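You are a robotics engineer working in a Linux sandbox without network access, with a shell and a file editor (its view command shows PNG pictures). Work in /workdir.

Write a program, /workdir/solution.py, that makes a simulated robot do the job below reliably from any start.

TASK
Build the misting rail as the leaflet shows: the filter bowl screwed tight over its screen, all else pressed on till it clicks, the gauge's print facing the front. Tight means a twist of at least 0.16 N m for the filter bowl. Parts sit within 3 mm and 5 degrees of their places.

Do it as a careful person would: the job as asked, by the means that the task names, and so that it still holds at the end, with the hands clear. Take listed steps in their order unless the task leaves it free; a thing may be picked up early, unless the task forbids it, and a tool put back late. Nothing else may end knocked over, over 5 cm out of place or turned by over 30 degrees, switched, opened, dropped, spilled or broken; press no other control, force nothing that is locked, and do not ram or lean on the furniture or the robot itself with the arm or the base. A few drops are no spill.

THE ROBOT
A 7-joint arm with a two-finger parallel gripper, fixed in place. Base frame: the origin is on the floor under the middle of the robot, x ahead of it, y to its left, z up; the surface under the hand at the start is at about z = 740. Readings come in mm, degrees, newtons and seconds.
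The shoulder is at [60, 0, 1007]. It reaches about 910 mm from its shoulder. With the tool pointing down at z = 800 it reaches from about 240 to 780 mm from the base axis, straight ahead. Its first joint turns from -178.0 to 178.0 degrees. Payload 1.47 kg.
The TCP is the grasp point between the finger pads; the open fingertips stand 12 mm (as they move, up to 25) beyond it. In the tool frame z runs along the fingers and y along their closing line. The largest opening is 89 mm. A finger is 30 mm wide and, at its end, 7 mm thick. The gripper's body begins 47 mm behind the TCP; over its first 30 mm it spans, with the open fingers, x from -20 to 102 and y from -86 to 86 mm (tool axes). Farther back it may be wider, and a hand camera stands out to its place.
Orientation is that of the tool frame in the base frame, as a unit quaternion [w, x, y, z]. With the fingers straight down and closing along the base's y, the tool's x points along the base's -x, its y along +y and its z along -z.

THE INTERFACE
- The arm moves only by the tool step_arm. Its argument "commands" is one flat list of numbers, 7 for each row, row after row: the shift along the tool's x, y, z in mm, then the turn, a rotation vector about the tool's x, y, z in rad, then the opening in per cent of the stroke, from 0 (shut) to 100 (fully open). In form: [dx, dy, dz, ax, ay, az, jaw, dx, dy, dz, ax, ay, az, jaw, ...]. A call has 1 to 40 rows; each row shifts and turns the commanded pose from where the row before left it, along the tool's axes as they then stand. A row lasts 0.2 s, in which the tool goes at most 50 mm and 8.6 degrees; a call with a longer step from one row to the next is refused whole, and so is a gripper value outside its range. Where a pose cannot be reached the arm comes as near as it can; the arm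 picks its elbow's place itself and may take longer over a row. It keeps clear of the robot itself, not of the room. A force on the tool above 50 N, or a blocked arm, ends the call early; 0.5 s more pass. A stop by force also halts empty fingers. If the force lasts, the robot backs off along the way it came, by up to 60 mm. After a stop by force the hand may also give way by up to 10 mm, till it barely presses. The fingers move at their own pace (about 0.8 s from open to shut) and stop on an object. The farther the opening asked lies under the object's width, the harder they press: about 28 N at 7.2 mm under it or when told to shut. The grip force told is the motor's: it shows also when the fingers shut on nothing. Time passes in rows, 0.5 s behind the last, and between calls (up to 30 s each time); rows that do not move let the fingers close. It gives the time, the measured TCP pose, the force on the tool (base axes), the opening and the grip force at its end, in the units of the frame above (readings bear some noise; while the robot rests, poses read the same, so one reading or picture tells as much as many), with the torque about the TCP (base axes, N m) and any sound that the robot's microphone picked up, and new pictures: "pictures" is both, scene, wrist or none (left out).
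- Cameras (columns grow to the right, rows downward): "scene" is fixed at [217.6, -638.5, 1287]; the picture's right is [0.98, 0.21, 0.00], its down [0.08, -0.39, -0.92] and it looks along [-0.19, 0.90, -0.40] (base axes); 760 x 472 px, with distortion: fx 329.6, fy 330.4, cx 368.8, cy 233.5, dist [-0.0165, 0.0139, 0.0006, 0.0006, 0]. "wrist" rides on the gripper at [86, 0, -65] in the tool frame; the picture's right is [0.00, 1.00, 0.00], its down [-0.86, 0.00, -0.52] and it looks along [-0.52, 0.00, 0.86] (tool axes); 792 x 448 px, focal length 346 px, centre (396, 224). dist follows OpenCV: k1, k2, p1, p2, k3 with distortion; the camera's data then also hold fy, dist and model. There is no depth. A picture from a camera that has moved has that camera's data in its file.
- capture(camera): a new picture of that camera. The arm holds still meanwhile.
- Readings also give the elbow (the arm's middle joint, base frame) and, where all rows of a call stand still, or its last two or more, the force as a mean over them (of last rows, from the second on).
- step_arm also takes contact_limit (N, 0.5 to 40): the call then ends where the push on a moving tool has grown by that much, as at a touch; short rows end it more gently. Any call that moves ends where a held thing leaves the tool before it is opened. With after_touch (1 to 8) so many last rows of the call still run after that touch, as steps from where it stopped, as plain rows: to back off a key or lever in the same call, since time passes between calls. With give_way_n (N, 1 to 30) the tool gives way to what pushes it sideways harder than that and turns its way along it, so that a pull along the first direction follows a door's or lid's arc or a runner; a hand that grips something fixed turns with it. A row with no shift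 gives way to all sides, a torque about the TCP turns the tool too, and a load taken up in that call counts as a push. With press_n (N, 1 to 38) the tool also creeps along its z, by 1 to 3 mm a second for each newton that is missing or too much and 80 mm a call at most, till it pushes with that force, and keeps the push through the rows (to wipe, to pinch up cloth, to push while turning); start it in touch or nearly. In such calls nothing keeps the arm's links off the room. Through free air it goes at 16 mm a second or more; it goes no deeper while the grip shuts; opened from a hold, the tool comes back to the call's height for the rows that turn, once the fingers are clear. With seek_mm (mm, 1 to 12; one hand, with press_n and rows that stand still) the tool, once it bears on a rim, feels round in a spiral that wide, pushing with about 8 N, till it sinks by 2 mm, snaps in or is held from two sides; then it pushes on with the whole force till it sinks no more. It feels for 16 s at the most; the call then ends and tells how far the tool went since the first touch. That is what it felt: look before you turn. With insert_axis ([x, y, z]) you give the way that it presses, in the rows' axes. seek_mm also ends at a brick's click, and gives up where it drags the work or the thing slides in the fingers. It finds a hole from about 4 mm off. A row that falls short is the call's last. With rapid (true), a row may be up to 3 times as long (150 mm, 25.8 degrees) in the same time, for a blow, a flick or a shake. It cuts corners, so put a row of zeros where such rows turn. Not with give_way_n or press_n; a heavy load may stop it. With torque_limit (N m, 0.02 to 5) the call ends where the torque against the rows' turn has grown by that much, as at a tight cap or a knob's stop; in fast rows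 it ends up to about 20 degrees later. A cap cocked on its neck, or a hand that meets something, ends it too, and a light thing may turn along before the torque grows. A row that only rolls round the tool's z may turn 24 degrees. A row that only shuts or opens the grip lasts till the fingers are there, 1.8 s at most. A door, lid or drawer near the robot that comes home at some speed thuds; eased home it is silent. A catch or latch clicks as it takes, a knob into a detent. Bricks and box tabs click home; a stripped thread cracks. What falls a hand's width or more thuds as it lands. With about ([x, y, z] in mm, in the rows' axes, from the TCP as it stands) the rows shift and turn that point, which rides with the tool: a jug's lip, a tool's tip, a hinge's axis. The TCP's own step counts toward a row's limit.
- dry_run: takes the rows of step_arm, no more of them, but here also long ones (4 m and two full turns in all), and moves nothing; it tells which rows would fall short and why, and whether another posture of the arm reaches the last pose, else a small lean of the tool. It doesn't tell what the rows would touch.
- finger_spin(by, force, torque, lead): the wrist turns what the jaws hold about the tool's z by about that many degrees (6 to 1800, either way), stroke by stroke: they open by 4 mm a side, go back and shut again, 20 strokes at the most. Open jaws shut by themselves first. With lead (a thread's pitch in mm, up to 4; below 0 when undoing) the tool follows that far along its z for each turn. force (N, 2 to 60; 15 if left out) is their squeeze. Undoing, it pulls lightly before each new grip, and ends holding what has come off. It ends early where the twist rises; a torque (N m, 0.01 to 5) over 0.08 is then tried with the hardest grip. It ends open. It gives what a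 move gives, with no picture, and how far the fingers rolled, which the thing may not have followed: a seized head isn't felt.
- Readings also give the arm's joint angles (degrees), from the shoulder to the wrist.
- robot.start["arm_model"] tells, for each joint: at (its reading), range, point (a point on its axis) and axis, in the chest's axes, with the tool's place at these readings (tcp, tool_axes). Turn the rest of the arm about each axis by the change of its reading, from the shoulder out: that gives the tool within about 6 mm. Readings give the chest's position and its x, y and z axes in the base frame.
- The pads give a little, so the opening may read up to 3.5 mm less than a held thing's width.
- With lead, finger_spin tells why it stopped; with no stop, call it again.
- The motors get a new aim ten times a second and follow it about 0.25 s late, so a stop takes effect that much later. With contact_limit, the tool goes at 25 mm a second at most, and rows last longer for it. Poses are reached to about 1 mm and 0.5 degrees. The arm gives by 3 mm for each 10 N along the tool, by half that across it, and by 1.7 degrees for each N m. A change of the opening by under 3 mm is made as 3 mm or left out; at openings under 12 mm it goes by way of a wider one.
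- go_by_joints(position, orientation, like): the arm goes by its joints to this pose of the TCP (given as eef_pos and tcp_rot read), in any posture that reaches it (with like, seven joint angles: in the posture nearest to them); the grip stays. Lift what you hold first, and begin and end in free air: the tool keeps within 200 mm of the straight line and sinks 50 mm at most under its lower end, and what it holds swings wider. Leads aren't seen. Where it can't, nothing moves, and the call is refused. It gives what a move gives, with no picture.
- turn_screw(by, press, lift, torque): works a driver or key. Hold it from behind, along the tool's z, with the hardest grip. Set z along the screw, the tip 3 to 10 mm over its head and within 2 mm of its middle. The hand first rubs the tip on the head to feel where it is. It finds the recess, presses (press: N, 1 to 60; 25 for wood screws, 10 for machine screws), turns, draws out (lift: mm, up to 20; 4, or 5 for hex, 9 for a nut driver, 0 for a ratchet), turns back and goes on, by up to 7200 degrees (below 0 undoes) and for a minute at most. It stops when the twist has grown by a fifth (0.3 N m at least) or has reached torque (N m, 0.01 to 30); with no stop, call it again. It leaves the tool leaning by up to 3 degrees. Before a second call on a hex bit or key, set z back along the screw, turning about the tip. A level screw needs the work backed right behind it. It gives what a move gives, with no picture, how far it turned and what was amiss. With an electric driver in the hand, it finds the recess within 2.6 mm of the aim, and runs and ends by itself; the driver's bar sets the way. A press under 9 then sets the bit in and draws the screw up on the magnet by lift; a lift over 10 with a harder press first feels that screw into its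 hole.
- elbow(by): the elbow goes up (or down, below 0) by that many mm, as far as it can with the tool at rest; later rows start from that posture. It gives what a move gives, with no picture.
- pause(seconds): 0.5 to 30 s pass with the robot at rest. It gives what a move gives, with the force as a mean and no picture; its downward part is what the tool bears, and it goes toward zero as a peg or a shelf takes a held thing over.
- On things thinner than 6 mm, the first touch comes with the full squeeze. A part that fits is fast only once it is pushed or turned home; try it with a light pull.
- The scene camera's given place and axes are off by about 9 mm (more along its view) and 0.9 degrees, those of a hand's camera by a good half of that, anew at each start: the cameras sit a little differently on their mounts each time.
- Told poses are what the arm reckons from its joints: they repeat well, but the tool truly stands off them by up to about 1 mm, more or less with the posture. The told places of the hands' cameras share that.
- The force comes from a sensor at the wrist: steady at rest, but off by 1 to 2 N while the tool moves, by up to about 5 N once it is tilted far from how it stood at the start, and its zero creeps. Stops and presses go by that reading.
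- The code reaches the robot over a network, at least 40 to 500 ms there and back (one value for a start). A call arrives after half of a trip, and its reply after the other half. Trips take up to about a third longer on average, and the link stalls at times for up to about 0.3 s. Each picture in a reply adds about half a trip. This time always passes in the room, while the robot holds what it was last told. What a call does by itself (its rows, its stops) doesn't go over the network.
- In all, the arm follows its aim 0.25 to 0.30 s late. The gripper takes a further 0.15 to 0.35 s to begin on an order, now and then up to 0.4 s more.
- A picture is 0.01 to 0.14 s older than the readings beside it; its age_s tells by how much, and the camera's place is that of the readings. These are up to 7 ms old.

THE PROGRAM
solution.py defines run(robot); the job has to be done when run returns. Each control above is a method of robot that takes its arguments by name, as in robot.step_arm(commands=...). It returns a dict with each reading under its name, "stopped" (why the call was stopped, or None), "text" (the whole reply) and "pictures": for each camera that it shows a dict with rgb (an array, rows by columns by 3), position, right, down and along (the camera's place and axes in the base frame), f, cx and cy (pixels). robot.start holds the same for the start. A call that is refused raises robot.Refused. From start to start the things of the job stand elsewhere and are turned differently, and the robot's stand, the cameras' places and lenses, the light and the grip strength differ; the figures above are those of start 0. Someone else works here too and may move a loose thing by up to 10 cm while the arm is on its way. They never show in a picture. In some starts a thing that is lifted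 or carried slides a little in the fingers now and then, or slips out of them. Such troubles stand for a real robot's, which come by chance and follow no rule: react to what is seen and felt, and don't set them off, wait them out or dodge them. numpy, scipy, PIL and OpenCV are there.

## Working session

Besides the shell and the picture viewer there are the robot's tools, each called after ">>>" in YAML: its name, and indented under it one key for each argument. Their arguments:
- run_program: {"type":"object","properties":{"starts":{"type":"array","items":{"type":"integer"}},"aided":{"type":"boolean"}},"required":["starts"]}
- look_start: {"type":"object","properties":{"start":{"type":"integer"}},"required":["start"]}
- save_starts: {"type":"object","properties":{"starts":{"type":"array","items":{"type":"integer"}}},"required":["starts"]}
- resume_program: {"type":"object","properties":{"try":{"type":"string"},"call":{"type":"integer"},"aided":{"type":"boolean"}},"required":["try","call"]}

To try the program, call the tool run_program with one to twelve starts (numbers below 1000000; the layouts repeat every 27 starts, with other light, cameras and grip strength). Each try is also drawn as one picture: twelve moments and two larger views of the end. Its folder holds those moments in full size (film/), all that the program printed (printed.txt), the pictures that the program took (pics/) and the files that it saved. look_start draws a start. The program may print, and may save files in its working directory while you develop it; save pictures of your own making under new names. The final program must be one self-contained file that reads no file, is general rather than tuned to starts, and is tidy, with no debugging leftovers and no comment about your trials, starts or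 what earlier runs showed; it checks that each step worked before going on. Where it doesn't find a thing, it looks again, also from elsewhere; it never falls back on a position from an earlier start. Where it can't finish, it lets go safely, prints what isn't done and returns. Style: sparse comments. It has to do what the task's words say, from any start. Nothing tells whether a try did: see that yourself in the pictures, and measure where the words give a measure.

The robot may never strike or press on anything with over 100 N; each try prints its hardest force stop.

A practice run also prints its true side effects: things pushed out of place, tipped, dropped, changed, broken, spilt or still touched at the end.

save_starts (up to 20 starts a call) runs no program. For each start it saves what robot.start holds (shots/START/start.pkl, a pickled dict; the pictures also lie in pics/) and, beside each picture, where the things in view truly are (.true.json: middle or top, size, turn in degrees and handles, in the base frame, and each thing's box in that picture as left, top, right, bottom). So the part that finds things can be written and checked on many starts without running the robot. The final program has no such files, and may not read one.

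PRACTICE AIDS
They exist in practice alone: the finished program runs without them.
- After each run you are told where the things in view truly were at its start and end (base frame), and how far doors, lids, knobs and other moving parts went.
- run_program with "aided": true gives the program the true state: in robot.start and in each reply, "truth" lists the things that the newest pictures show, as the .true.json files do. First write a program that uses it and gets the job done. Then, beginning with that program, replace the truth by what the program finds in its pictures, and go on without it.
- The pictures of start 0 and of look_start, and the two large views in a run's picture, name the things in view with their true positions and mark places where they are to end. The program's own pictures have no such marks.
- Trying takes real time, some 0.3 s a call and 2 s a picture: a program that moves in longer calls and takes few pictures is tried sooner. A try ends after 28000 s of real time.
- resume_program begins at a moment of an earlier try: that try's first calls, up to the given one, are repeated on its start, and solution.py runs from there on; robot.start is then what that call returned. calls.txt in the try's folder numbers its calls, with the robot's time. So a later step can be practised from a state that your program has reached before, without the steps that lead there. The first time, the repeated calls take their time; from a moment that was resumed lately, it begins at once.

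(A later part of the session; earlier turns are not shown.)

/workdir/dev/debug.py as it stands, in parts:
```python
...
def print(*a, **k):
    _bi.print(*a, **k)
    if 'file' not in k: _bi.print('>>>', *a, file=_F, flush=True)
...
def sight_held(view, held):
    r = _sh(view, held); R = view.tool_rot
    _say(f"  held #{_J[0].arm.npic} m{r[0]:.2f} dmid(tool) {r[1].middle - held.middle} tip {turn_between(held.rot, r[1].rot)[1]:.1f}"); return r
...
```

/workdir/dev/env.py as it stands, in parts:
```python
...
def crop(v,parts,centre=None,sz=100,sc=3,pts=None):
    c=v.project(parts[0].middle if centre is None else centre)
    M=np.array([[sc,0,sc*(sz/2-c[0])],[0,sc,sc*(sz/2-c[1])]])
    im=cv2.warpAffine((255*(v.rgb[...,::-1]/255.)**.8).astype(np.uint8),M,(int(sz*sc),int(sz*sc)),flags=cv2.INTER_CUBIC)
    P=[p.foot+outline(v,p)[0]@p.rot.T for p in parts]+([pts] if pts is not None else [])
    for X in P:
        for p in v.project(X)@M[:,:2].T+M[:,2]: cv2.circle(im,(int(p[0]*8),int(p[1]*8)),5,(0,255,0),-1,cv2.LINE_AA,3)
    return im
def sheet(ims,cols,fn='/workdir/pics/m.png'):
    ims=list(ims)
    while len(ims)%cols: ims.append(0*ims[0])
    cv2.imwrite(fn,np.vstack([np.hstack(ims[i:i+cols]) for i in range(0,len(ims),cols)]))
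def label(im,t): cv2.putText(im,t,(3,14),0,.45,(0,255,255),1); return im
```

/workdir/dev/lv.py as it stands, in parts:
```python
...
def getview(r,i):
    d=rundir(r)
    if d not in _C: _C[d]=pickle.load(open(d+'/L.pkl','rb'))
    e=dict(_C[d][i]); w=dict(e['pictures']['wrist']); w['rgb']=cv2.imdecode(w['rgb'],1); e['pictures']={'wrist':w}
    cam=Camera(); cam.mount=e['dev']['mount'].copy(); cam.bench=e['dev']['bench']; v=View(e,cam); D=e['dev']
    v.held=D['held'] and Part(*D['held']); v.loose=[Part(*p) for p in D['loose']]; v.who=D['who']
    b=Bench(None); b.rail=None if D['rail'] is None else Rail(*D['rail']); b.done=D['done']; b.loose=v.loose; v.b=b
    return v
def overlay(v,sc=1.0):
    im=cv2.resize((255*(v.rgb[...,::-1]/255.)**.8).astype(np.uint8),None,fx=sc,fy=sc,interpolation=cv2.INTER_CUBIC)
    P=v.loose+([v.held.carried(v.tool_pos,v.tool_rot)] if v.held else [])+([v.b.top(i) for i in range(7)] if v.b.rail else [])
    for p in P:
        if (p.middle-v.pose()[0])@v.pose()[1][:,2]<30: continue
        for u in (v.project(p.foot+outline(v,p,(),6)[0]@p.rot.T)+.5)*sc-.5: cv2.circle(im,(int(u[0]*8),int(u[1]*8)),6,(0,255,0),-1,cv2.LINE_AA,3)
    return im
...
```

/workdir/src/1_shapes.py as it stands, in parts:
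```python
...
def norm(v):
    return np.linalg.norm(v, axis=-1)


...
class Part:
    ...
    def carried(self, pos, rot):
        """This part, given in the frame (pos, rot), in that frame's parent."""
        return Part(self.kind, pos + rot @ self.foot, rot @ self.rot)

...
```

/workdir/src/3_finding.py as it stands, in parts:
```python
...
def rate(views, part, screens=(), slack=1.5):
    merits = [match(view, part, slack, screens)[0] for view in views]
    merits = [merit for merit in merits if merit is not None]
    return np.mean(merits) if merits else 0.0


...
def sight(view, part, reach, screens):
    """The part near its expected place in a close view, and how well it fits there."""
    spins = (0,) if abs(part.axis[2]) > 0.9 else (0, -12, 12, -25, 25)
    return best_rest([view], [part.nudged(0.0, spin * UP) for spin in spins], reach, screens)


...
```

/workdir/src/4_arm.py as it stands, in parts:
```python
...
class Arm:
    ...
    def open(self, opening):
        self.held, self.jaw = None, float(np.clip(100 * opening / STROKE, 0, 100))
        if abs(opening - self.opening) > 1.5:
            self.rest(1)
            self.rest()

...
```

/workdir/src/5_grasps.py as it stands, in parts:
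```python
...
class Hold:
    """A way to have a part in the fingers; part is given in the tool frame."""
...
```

```bash
cd /workdir && cut -c1-250 runs/022_start21/log.txt | head -130
```

```text
[61] adopt  -> None [] 7s
[84] survey () -> None rail [622.1 326.9 269.8] mount [-0.6 -0.8  5.5  0.3 -0.  -0.4] lf 1 spots 777 missing [] 14s
[84] plan_slide (696.00) -> ([-15. -35.   0.] () .)  
[102]   shut 42.1
[113]   bear 0: moved [ 0.1  0.2 -0.1] F [-1.7  1.7  0.2] 8s
[122]   bear 0: moved [0.1 0.  0. ] F [-0.2  1.2  0. ] 7s
[129]   bear 0: moved [0.1 0.  0. ] F [-1.6  1.9  0.5] 5s
[142] locate_rail () -> None [605.4 302.3 270.3] 
[142] plan (filter screen@[653.2 550.3 740. ] filter screen@[604.6 437.4 784. ] ()) -> (hold(30,w19,c1.8) . . None)  
[148] sight  -> (0.00 None) #21 
>>> Setback: the filter screen is not where it was seen.
[164] adopt  -> None [] 
[164] plan (filter screen@[610.  618.2 740. ] filter screen@[604.6 437.4 784. ] ()) -> (hold(30,w19,c1.8) . . None)  
[171] sight  -> (0.76 filter screen@[609.5 617.8 740. ]) #25 
[179]   shut 17.6
[187]   TRUTH #26 filter screen d(tool) [ 0.9 -1.   0.3] dz 0.2 tilt 1 (thought 0) lean 30
[187]   held #26 m0.75 dmid(tool) [ 2.  -0.2 -2. ] tip 1.2
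[190]   TRUTH #27 filter screen d(tool) [-1.6 -0.7  2.2] dz -2.7 tilt 1 (thought 2) lean 32
[190]   held #27 m0.78 dmid(tool) [ 0.6  0.1 -0.3] tip 0.3
[193]   TRUTH #28 filter screen d(tool) [-2.5 -0.1  2.1] dz -3.1 tilt 0 (thought 3) lean 32
[193]   held #28 m0.77 dmid(tool) [-0.2 -0.2 -0.1] tip -0.2
[193] sight_support  -> ([ 0.1 -0.3  0. ] .)  
[202]   feel True left [-0.4  0.7  6.6] F [-0.3  0.1  0.4]
[204]   bear 5: moved [0.6 0.1 0. ] F [-0.8  0.1  4.6] 3s
[204]   press from depth allowance 5.6
[206]   bear 9: moved [0.4 0.2 0. ] F [-1.8 -1.3  8.2] 1s
[208]   LANDED filter screen lean 32 err x 0.8 y -0.8 z 3.6
[208]   bear 0.5: moved [0. 0. 0.] F [0.8 1.1 1.1] 0s
>>> Setback: the filter screen did not go home.
[226] locate_rail () -> None [605.6 302.4 270.3] 
[226] plan (filter screen@[604.8 437.1 784. ] filter screen@[604.9 437.5 784. ] ()) -> (hold(0,w19,c0.5) . . None)  
[232] sight  -> (0.68 filter screen@[604.1 436.8 784. ]) #31 
[240]   shut 17.6
[244]   TRUTH #32 filter screen d(tool) [-0.8 -0.4  0.1] dz -0.1 tilt 0 (thought 0) lean 0
[244]   held #32 m0.49 dmid(tool) [-0.8 -0.3 -0. ] tip -0.1
[244] sight_support  -> ([-0.3 -0.2  0. ] .)  
[253]   feel True left [0.2 0.2 3.6] F [-0.4  0.   0.3]
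[256]   bear 5: moved [ 0.   0.  -0.1] F [-0.8 -0.5  4.4] 3s
[256]   press from depth allowance 1.8
[258]   bear 9: moved [-0.1 -0.1  0. ] F [-0.8 -0.2  8.8] 3s
[261]   LANDED filter screen lean 1 err x -0.1 y -0.9 z -0.1
[261]   bear 0.5: moved [0. 0. 0.] F [0.3 0.1 0.6] 0s
[266] plan (filter bowl@[689.8 563.4 759.3]/[0.99, -0.14, 0.0] filter bowl@[604.9 437.5 777. ] ()) -> (hold(skew 135,w65,c7.0) . . filter bowl@[516.   57.  759.3]/[0.0, 1.0, 0.0])  3s
[266] plan (long riser@[519.1 372.  755. ] None (.)) -> (hold(0,w16,c1.9) . . long riser@[492. 132. 740.])  
[278] sight  -> (0.67 long riser@[519.1 372.1 755. ]) #33 
[286]   shut 15.7
[294]   TRUTH #34 long riser d(tool) [-0.3 -0.3 -0.6] dz 0.6 tilt 0 (thought 0) lean 0
[294]   held #34 m0.73 dmid(tool) [-0.8 -0.3  0.9] tip -0.3
[302]   feel True left [-0.7 -0.2  8.6] F [-0.3 -0.2  0.5]
[302]   bear 0.5: moved [0. 0. 0.] F [ 0.3 -0.3  0.6] 0s
[307] set_down  -> None long riser@[491.6 131.5 740. ] 
[307] plan (filter bowl@[689.8 563.4 759.3]/[0.99, -0.14, 0.0] filter bowl@[604.9 437.5 777. ] ()) -> (hold(skew 135,w65,c7.0) . . filter bowl@[420.  255.  759.3]/[-0.0, -1.0, 0.0])  4s
[307] plan (long riser@[525.8 415.5 755. ] None (.)) -> (hold(0,w16,c1.9) . . long riser@[444. 216. 740.])  
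[315] sight  -> (0.74 long riser@[526.3 415.7 755. ]) #35 
[326]   shut 15.7
[334]   TRUTH #36 long riser d(tool) [-0.6  0.4  0.1] dz -0.1 tilt 0 (thought 0) lean -0
[334]   held #36 m0.70 dmid(tool) [-0.5 -0.1  0.5] tip -0.0
[342]   feel True left [ 0.  -0.1  9.1] F [-0.8 -0.   0.3]
[342]   bear 0.5: moved [0. 0. 0.] F [-0.4  0.1  0.1] 0s
[347] set_down  -> None long riser@[444.3 216.1 740. ] 
[347] plan (filter bowl@[689.8 563.4 759.3]/[0.99, -0.14, 0.0] filter bowl@[604.9 437.5 777. ] ()) -> (hold(skew 135,w65,c7.0) . . filter bowl@[460.9  64.9 759.3]/[0.71, 0.71, 0.0])  5s
[359] sight  -> (0.52 filter bowl@[691.  563.3 759.3]/[0.99, -0.15, 0.0]) #37 
[370]   shut 62.1
[390]   feel True left [-0.2  0.3  8.6] F [-0.9 -0.2  0.1]
[390]   bear 0.5: moved [0. 0. 0.] F [ 0.  -0.2  0.3] 0s
[395] set_down  -> None filter bowl@[461.2  65.5 759.3]/[0.71, 0.71, 0.0] 
[395] plan (filter bowl@[461.2  65.5 759.3]/[0.71, 0.71, 0.0] filter bowl@[604.9 437.5 777. ] ()) -> (hold(-105,w38,c0.5) . . filter bowl@[475.1 451.1 759.3]/[-0.71, -0.71, 0.0])  5s
[411] sight  -> (0.60 filter bowl@[459.5  68.4 759.3]/[0.7, 0.71, 0.0]) #38 
[423]   shut 37.3
[434]   TRUTH #39 filter bowl d(tool) [-0.6  0.2  0.9] dz -0.7 tilt 90 (thought 90) lean -105
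[434]   held #39 m0.59 dmid(tool) [ 0.4 -0.6  0.2] tip 0.0
[442]   feel True left [0.4 0.4 9.2] F [-0.4 -0.1  0.7]
[442]   bear 0.5: moved [0. 0. 0.] F [0.1 0.1 0.8] 0s
[448] set_down  -> None filter bowl@[475.7 451.  759.3]/[-0.71, -0.71, 0.0] 
[448] plan (filter bowl@[475.7 451.  759.3]/[-0.71, -0.71, 0.0] filter bowl@[604.9 437.5 777. ] ()) -> (hold(-30,w38,c0.8) . . filter bowl@[456. 432. 740.])  
[455] sight  -> (0.00 None) #40 
>>> Setback: the filter bowl is not where it was seen.
[477] adopt  -> None [] 
[477] plan (filter bowl@[474.4 451.9 759.3]/[-0.71, -0.7, 0.0] filter bowl@[604.9 437.5 777. ] ()) -> (hold(-30,w38,c0.8) . . filter bowl@[456. 432. 740.])  
[487] sight  -> (0.00 None) #44 
>>> Setback: the filter bowl is not where it was seen.
[508] adopt  -> None ['filter bowl'] 2s
[553] adopt  -> None ['filter bowl'] 3s
[574]   refusal go_by_joints it found no way there; nothing moved [ 92.5 -28.4   2.2 135.7   1.6  41.5  -0.9] [125.  -28.3   0.  135.5   0.   41.8  -0. ]
[617] adopt  -> None ['filter bowl'] 3s
>>> Setback: the filter bowl was not found.
[642] adopt  -> None ['filter bowl'] 3s
[690] adopt  -> None ['filter bowl'] 3s
[713]   refusal go_by_joints it found no way there; nothing moved [ 92.8 -28.3   2.  135.5   1.5  41.8  -1.1] [125.  -28.3   0.  135.5   0.   41.8  -0. ]
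[753] adopt  -> None ['filter bowl'] 3s
>>> Setback: the filter bowl was not found.
[776] adopt  -> None ['filter bowl'] 3s
[820] adopt  -> None [] 4s
[820] plan (filter bowl@[335.5 367.4 759.3]/[1.0, 0.0, 0.0] filter bowl@[604.9 437.5 777. ] ()) -> (hold(75,w38,c0.5) . . filter bowl@[499.1 103.1 759.3]/[-0.71, -0.71, 0.0])  6s
[837] sight  -> (0.00 None) #123 
>>> Setback: the filter bowl is not where it was seen.
[856] adopt  -> None ['filter bowl'] 3s
[905] adopt  -> None ['filter bowl'] 3s
[924]   refusal go_by_joints it found no way there; nothing moved [ 92.9 -28.2   1.8 135.3   1.7  41.9  -1.3] [125.  -28.3   0.  135.5   0.   41.8  -0. ]
[967] adopt  -> None ['filter bowl'] 3s
>>> Setback: the filter bowl was not found.
[990] adopt  -> None ['filter bowl'] 4s
[1036] adopt  -> None ['filter bowl'] 3s
[1056]   refusal go_by_joints it found no way there; nothing moved [ 92.5 -28.5   2.1 135.7   1.7  41.6  -1.1] [125.  -28.3   0.  135.5   0.   41.8  -0. ]
[1097] adopt  -> None ['filter bowl'] 3s
>>> Setback: the filter bowl was not found.
>>> Not fitted: filter bowl, valve wheel, pressure gauge, short riser, short riser, long riser, long riser, orange nozzle, orange nozzle, blue nozzle, blue nozzle
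[1108] END done 1 cpu 102
```

```bash
cd /workdir && cat dev/lv.py dev/env.py; cat /tmp/q7.py
```

```text
exec(open('/workdir/dev/env.py').read())
def rundir(r): return sorted(glob.glob(f'/workdir/runs/*{r}'))[-1]
_C={}
def getview(r,i):
    d=rundir(r)
    if d not in _C: _C[d]=pickle.load(open(d+'/L.pkl','rb'))
    e=dict(_C[d][i]); w=dict(e['pictures']['wrist']); w['rgb']=cv2.imdecode(w['rgb'],1); e['pictures']={'wrist':w}
    cam=Camera(); cam.mount=e['dev']['mount'].copy(); cam.bench=e['dev']['bench']; v=View(e,cam); D=e['dev']
    v.held=D['held'] and Part(*D['held']); v.loose=[Part(*p) for p in D['loose']]; v.who=D['who']
    b=Bench(None); b.rail=None if D['rail'] is None else Rail(*D['rail']); b.done=D['done']; b.loose=v.loose; v.b=b
    return v
def overlay(v,sc=1.0):
    im=cv2.resize((255*(v.rgb[...,::-1]/255.)**.8).astype(np.uint8),None,fx=sc,fy=sc,interpolation=cv2.INTER_CUBIC)
    P=v.loose+([v.held.carried(v.tool_pos,v.tool_rot)] if v.held else [])+([v.b.top(i) for i in range(7)] if v.b.rail else [])
    for p in P:
        if (p.middle-v.pose()[0])@v.pose()[1][:,2]<30: continue
        for u in (v.project(p.foot+outline(v,p,(),6)[0]@p.rot.T)+.5)*sc-.5: cv2.circle(im,(int(u[0]*8),int(u[1]*8)),6,(0,255,0),-1,cv2.LINE_AA,3)
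    return im
if __name__=='__main__':
    r=sys.argv[1]; mode=sys.argv[2]; ims=[]
    for i in map(int,sys.argv[3:]):
        v=getview(r,i)
        ims.append(label(overlay(v,1.6)[:560,353:913].copy() if mode=='c' else overlay(v,.8),f"{i} {v.who[-2]}"))
    sheet(ims,min(len(ims),3))
import glob,pickle,sys,time
for f in sorted(glob.glob('/workdir/src/*.py')): exec(compile(open(f).read(),f,'exec'))
np.set_printoptions(precision=2,suppress=True,linewidth=200)
TR=pickle.load(open('/workdir/sv/truth.pkl','rb'))
def load(s,n=4):
    L=pickle.load(open(f'/workdir/sv/{s}.pkl','rb')); cam=Camera(); V=[View(o,cam) for o in L[:n]]; cam.balance(V); return V
def tpart(t):
    ax=UP if t.get('tilt',0)<45 else heading(t['yaw'])
    return resting(t['name'],np.array(t['centre']),ax,PEG_FOOT if 'riser' in t['name'] and t['centre'][2]>780 else BENCH)
def trail(s):
    m=[t for t in TR[s] if t['name']=='mist manifold'][0]; c=np.array(m['centre'])+3.2*heading(m['yaw']); return Rail(c[0],c[1],m['yaw'])
def crop(v,parts,centre=None,sz=100,sc=3,pts=None):
    c=v.project(parts[0].middle if centre is None else centre)
    M=np.array([[sc,0,sc*(sz/2-c[0])],[0,sc,sc*(sz/2-c[1])]])
    im=cv2.warpAffine((255*(v.rgb[...,::-1]/255.)**.8).astype(np.uint8),M,(int(sz*sc),int(sz*sc)),flags=cv2.INTER_CUBIC)
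    P=[p.foot+outline(v,p)[0]@p.rot.T for p in parts]+([pts] if pts is not None else [])
    for X in P:
        for p in v.project(X)@M[:,:2].T+M[:,2]: cv2.circle(im,(int(p[0]*8),int(p[1]*8)),5,(0,255,0),-1,cv2.LINE_AA,3)
    return im
def sheet(ims,cols,fn='/workdir/pics/m.png'):
    ims=list(ims)
    while len(ims)%cols: ims.append(0*ims[0])
    cv2.imwrite(fn,np.vstack([np.hstack(ims[i:i+cols]) for i in range(0,len(ims),cols)]))
def label(im,t): cv2.putText(im,t,(3,14),0,.45,(0,255,255),1); return im
exec(open('/workdir/dev/lv.py').read().split("if __name__")[0])
ims=[]
for r,i in (('021_start35',20),('021_start21',90),('021_start21',98),('021_start21',70)):
    v=getview(r,i); m,h=sight_held(v,v.held); a=v.held.carried(v.tool_pos,v.tool_rot); b=h.carried(v.tool_pos,v.tool_rot)
    print(r,i,m,rate([v],a),h.foot-v.held.foot,Hold(v.held,0).lean,Hold(h,0).lean)
    ims+=[label(crop(v,[],a.middle,140,2.8),f'{r} {i}'),crop(v,[a],a.middle,140,2.8),crop(v,[b],a.middle,140,2.8)]
sheet(ims[0::3]+ims[1::3]+ims[2::3],4)
sheet([label(overlay(getview('021_start21',i),.9),str(i)) for i in (29,39,21,70)],2,'/workdir/pics/n.png')
```

```bash
cd /workdir && cat > /tmp/q8.py <<'E'
exec(open('/workdir/dev/lv.py').read().split("if __name__")[0])
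ims=[]
for r,i in (('022_start35',42),('022_start35',59),('022_start35',20),('022_start21',26)):
    v=getview(r,i); m,h=sight_held(v,v.held); a=v.held.carried(v.tool_pos,v.tool_rot); b=h.carried(v.tool_pos,v.tool_rot)
    print(r,i,m,rate([v],a),h.middle-v.held.middle,Hold(v.held,0).lean,Hold(h,0).lean, v.camera.mount)
    ims+=[label(crop(v,[],a.middle,130,3.2),f'{r} {i}'),crop(v,[a],a.middle,130,3.2),crop(v,[b],a.middle,130,3.2)]
sheet(ims[0::3]+ims[1::3]+ims[2::3],4)
E
python /tmp/q8.py
```

```text
022_start35 42 0.6248975902614087 0.4965688871107235 [-4.17 -0.61  3.81] 60.20579202207152 49.56475851293832 [-2.38  0.08 -2.33  0.5  -0.4  -0.35]
022_start35 59 0.5892947692121969 0.48548604787228233 [-3.84 -0.38  3.1 ] 60.00058902833519 51.81645710225372 [-2.38  0.08 -2.33  0.5  -0.4  -0.35]
022_start35 20 0.4897909412167174 0.45546047382387594 [ 1.07  0.53 -0.77] 0.13232337492869348 -0.31111915182810024 [-2.38  0.08 -2.33  0.5  -0.4  -0.35]
022_start21 26 0.7521542799734983 0.7065509939707839 [ 2.02 -0.21 -1.98] 30.1806763201507 31.987734014007543 [-0.58 -0.84  5.49  0.3  -0.04 -0.38]
```

View /workdir/pics/m.png

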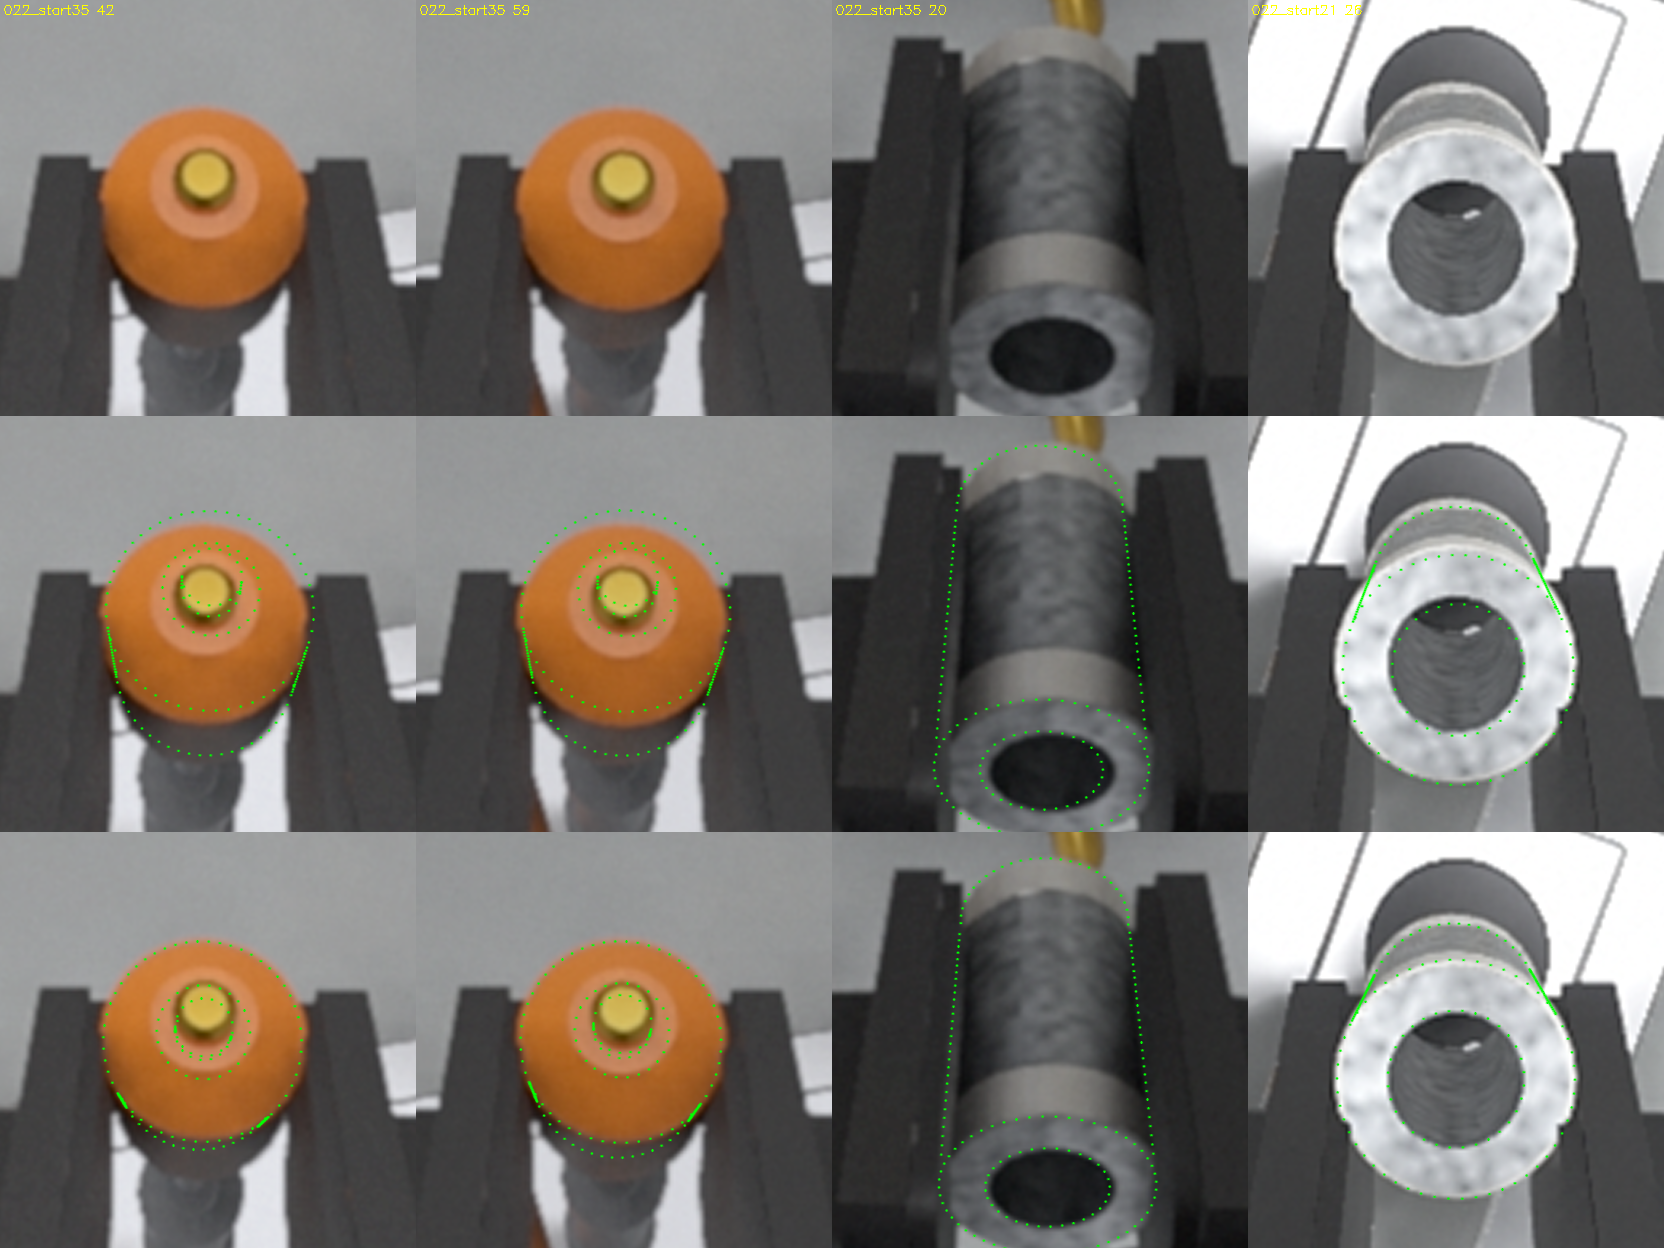

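```bash
cd /workdir && cat > /tmp/q9.py <<'E'
exec(open('/workdir/dev/lv.py').read().split("if __name__")[0])
ims=[];ims2=[]
for r,i in (('022_start35',41),('022_start35',45),('022_start35',56),('022_start35',58),('022_start35',46),('022_start35',57),('022_start35',49),('022_start35',50)):
    v=getview(r,i)
    if v.held: a=v.held.carried(v.tool_pos,v.tool_rot)
    else:
        a=min((p for p in v.loose if 'nozzle' in p.kind),key=lambda p:norm(p.middle-v.tool_pos)); a=sight(v,a,14,[])[1]
    ims+=[label(crop(v,[],a.middle,130,3.2),f'{r} {i}')]; ims2+=[crop(v,[a],a.middle,130,3.2)]
sheet(ims[:4]+ims2[:4]+ims[4:]+ims2[4:],4)
E
python /tmp/q9.py
```

```text
(no output)
```

View /workdir/pics/m.png

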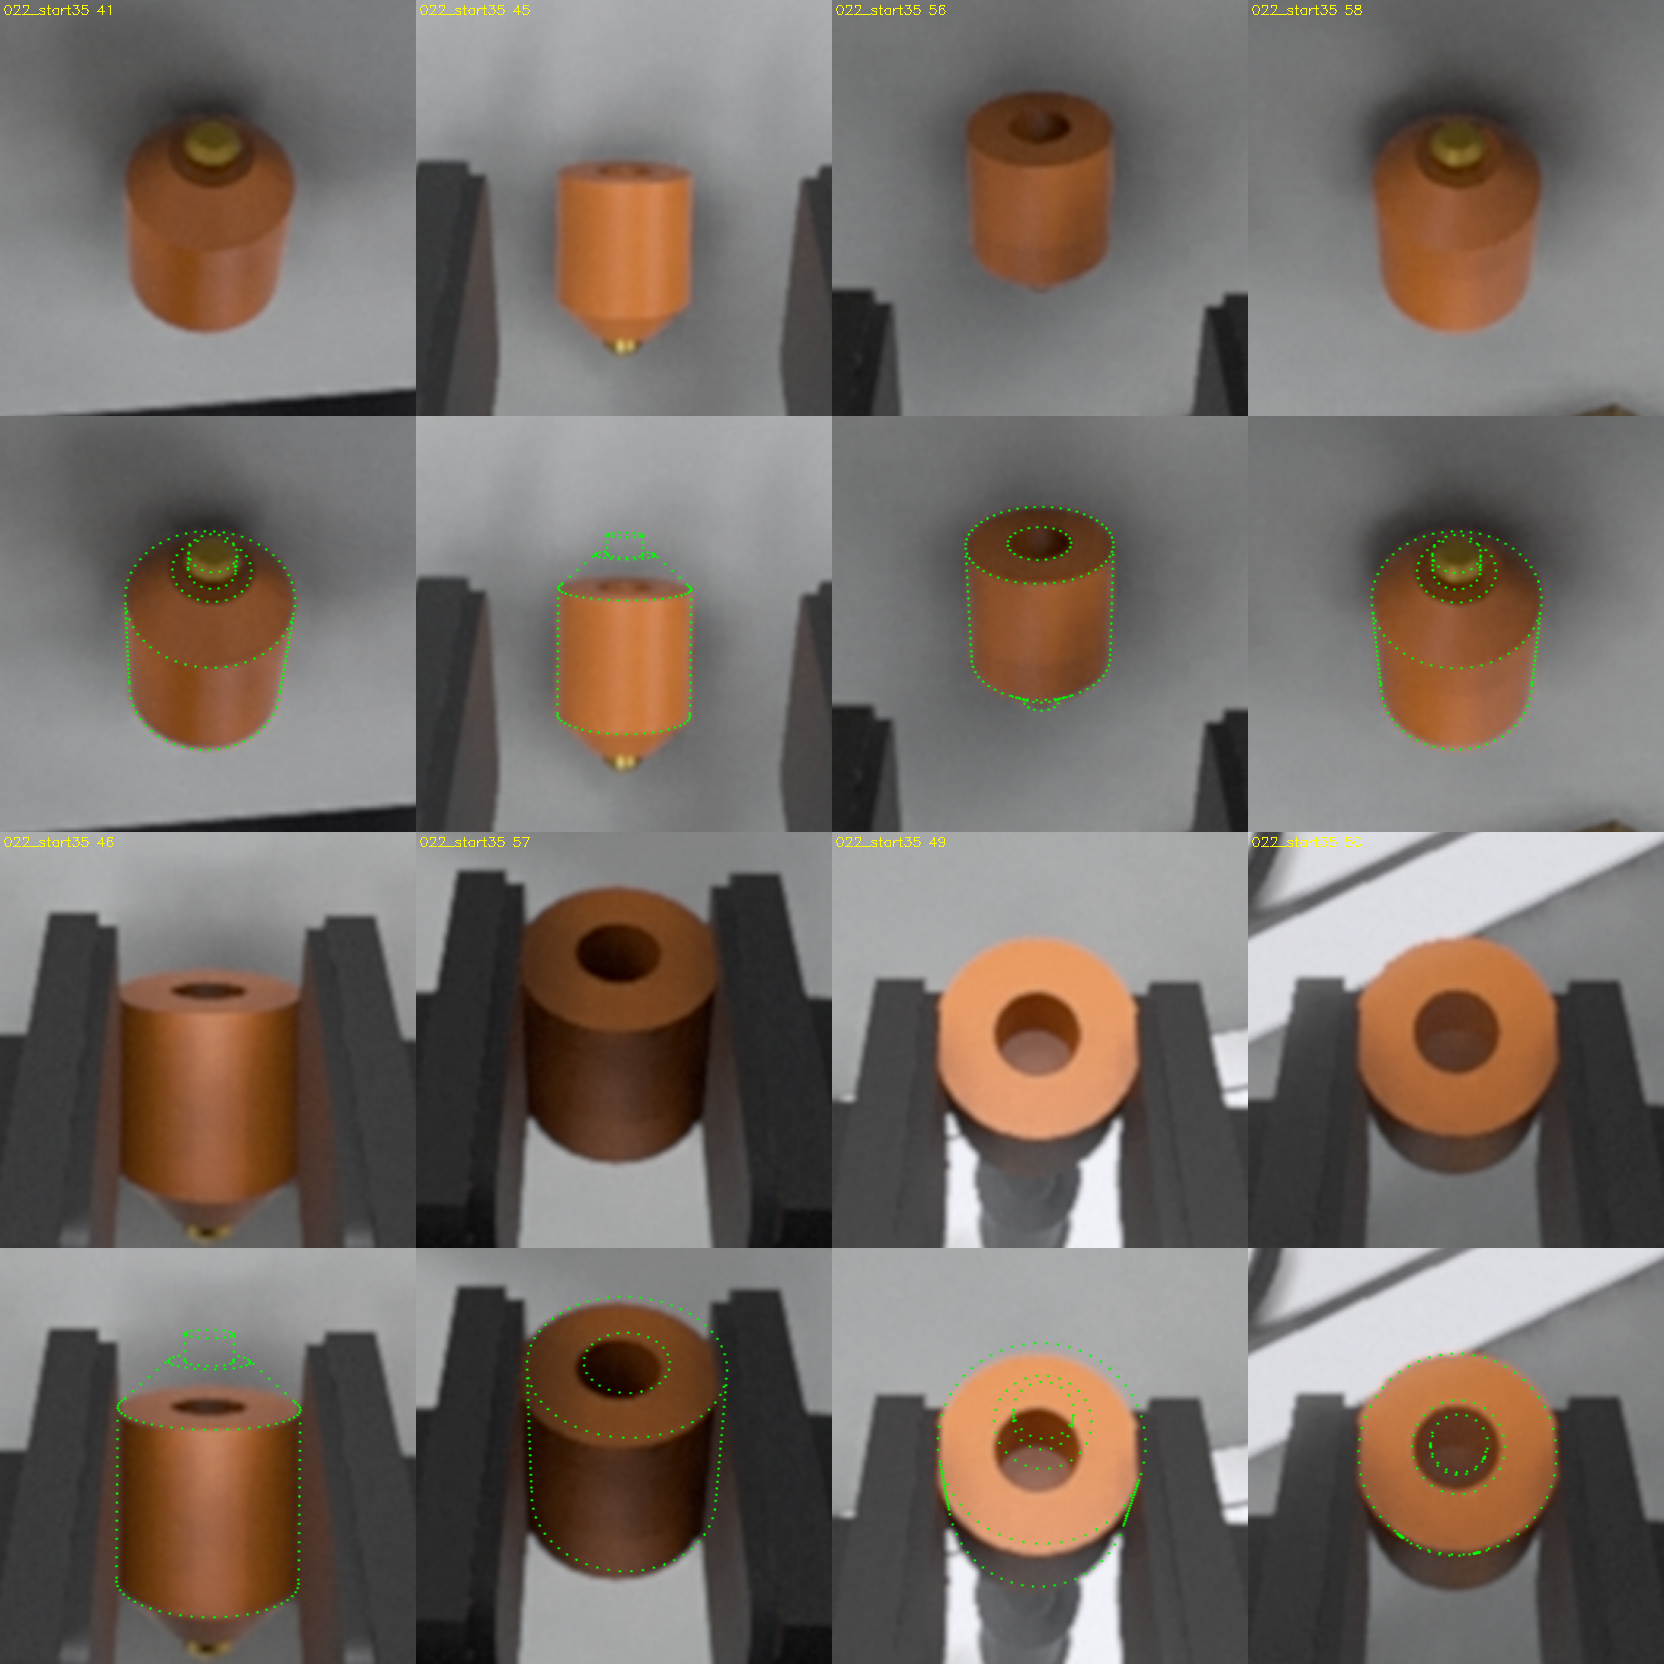

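```bash
cd /workdir && cat > /tmp/q10.py <<'E'
exec(open('/workdir/dev/lv.py').read().split("if __name__")[0])
sheet([label(overlay(getview(r,i),1),f'{r} {i}') for r,i in (('022_start21',40),('022_start21',44),('022_start21',43),('022_start21',45),('022_start35',42),('022_start35',52))],2)
E
python /tmp/q10.py; sed -n '/^\[742\]/,/^\[828\]/p' runs/022_start35/log.txt | cut -c1-200
```

```text
[742]   TRUTH #42 orange nozzle d(tool) [-0.7 -0.1  1.3] dz -1.2 tilt 0 (thought 0) lean 60
[742]   held #42 m0.62 dmid(tool) [-4.2 -0.6  3.8] tip -0.1
[742] sight_support  -> ([-1.9 -3.6  0. ] .)  
[751]   feel True left [ 0.   0.4 11.6] F [ 0.  -1.1  1. ]
[753]   bear 5: moved [ 0.1  0.6 -0.2] F [-0.3 -1.4  4.3] 1s
[753]   press from depth allowance 11.3
[763]   bear 30: moved [ -0.8  -5.2 -12.7] F [-0.1 -3.6 16.4] 10s
[769]   LANDED orange nozzle lean 50 err x 3.7 y 0.5 z -3.3
[769]   bear 0.5: moved [0. 0. 0.] F [ 0.6  1.3 -0.6] 0s
[777]   shut 0.0
[790]   feel True left [-0.3  0.5  9.8] F [-0.  -0.4  0.5]
[790]   press from depth allowance 10.0
[807]   bear 36: moved [-1.6 -2.8 -2. ] F [-0.8 -2.1 35.8] 18s
[811]   bear 0: moved [ -3.5 -11.6  -3. ] F [-0.1  0.2  0. ] 4s
[814] press_on_top  -> False  
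>>> Setback: the orange nozzle did not go home.
[828] locate_rail () -> None [269.  536.8 176.2] 
```

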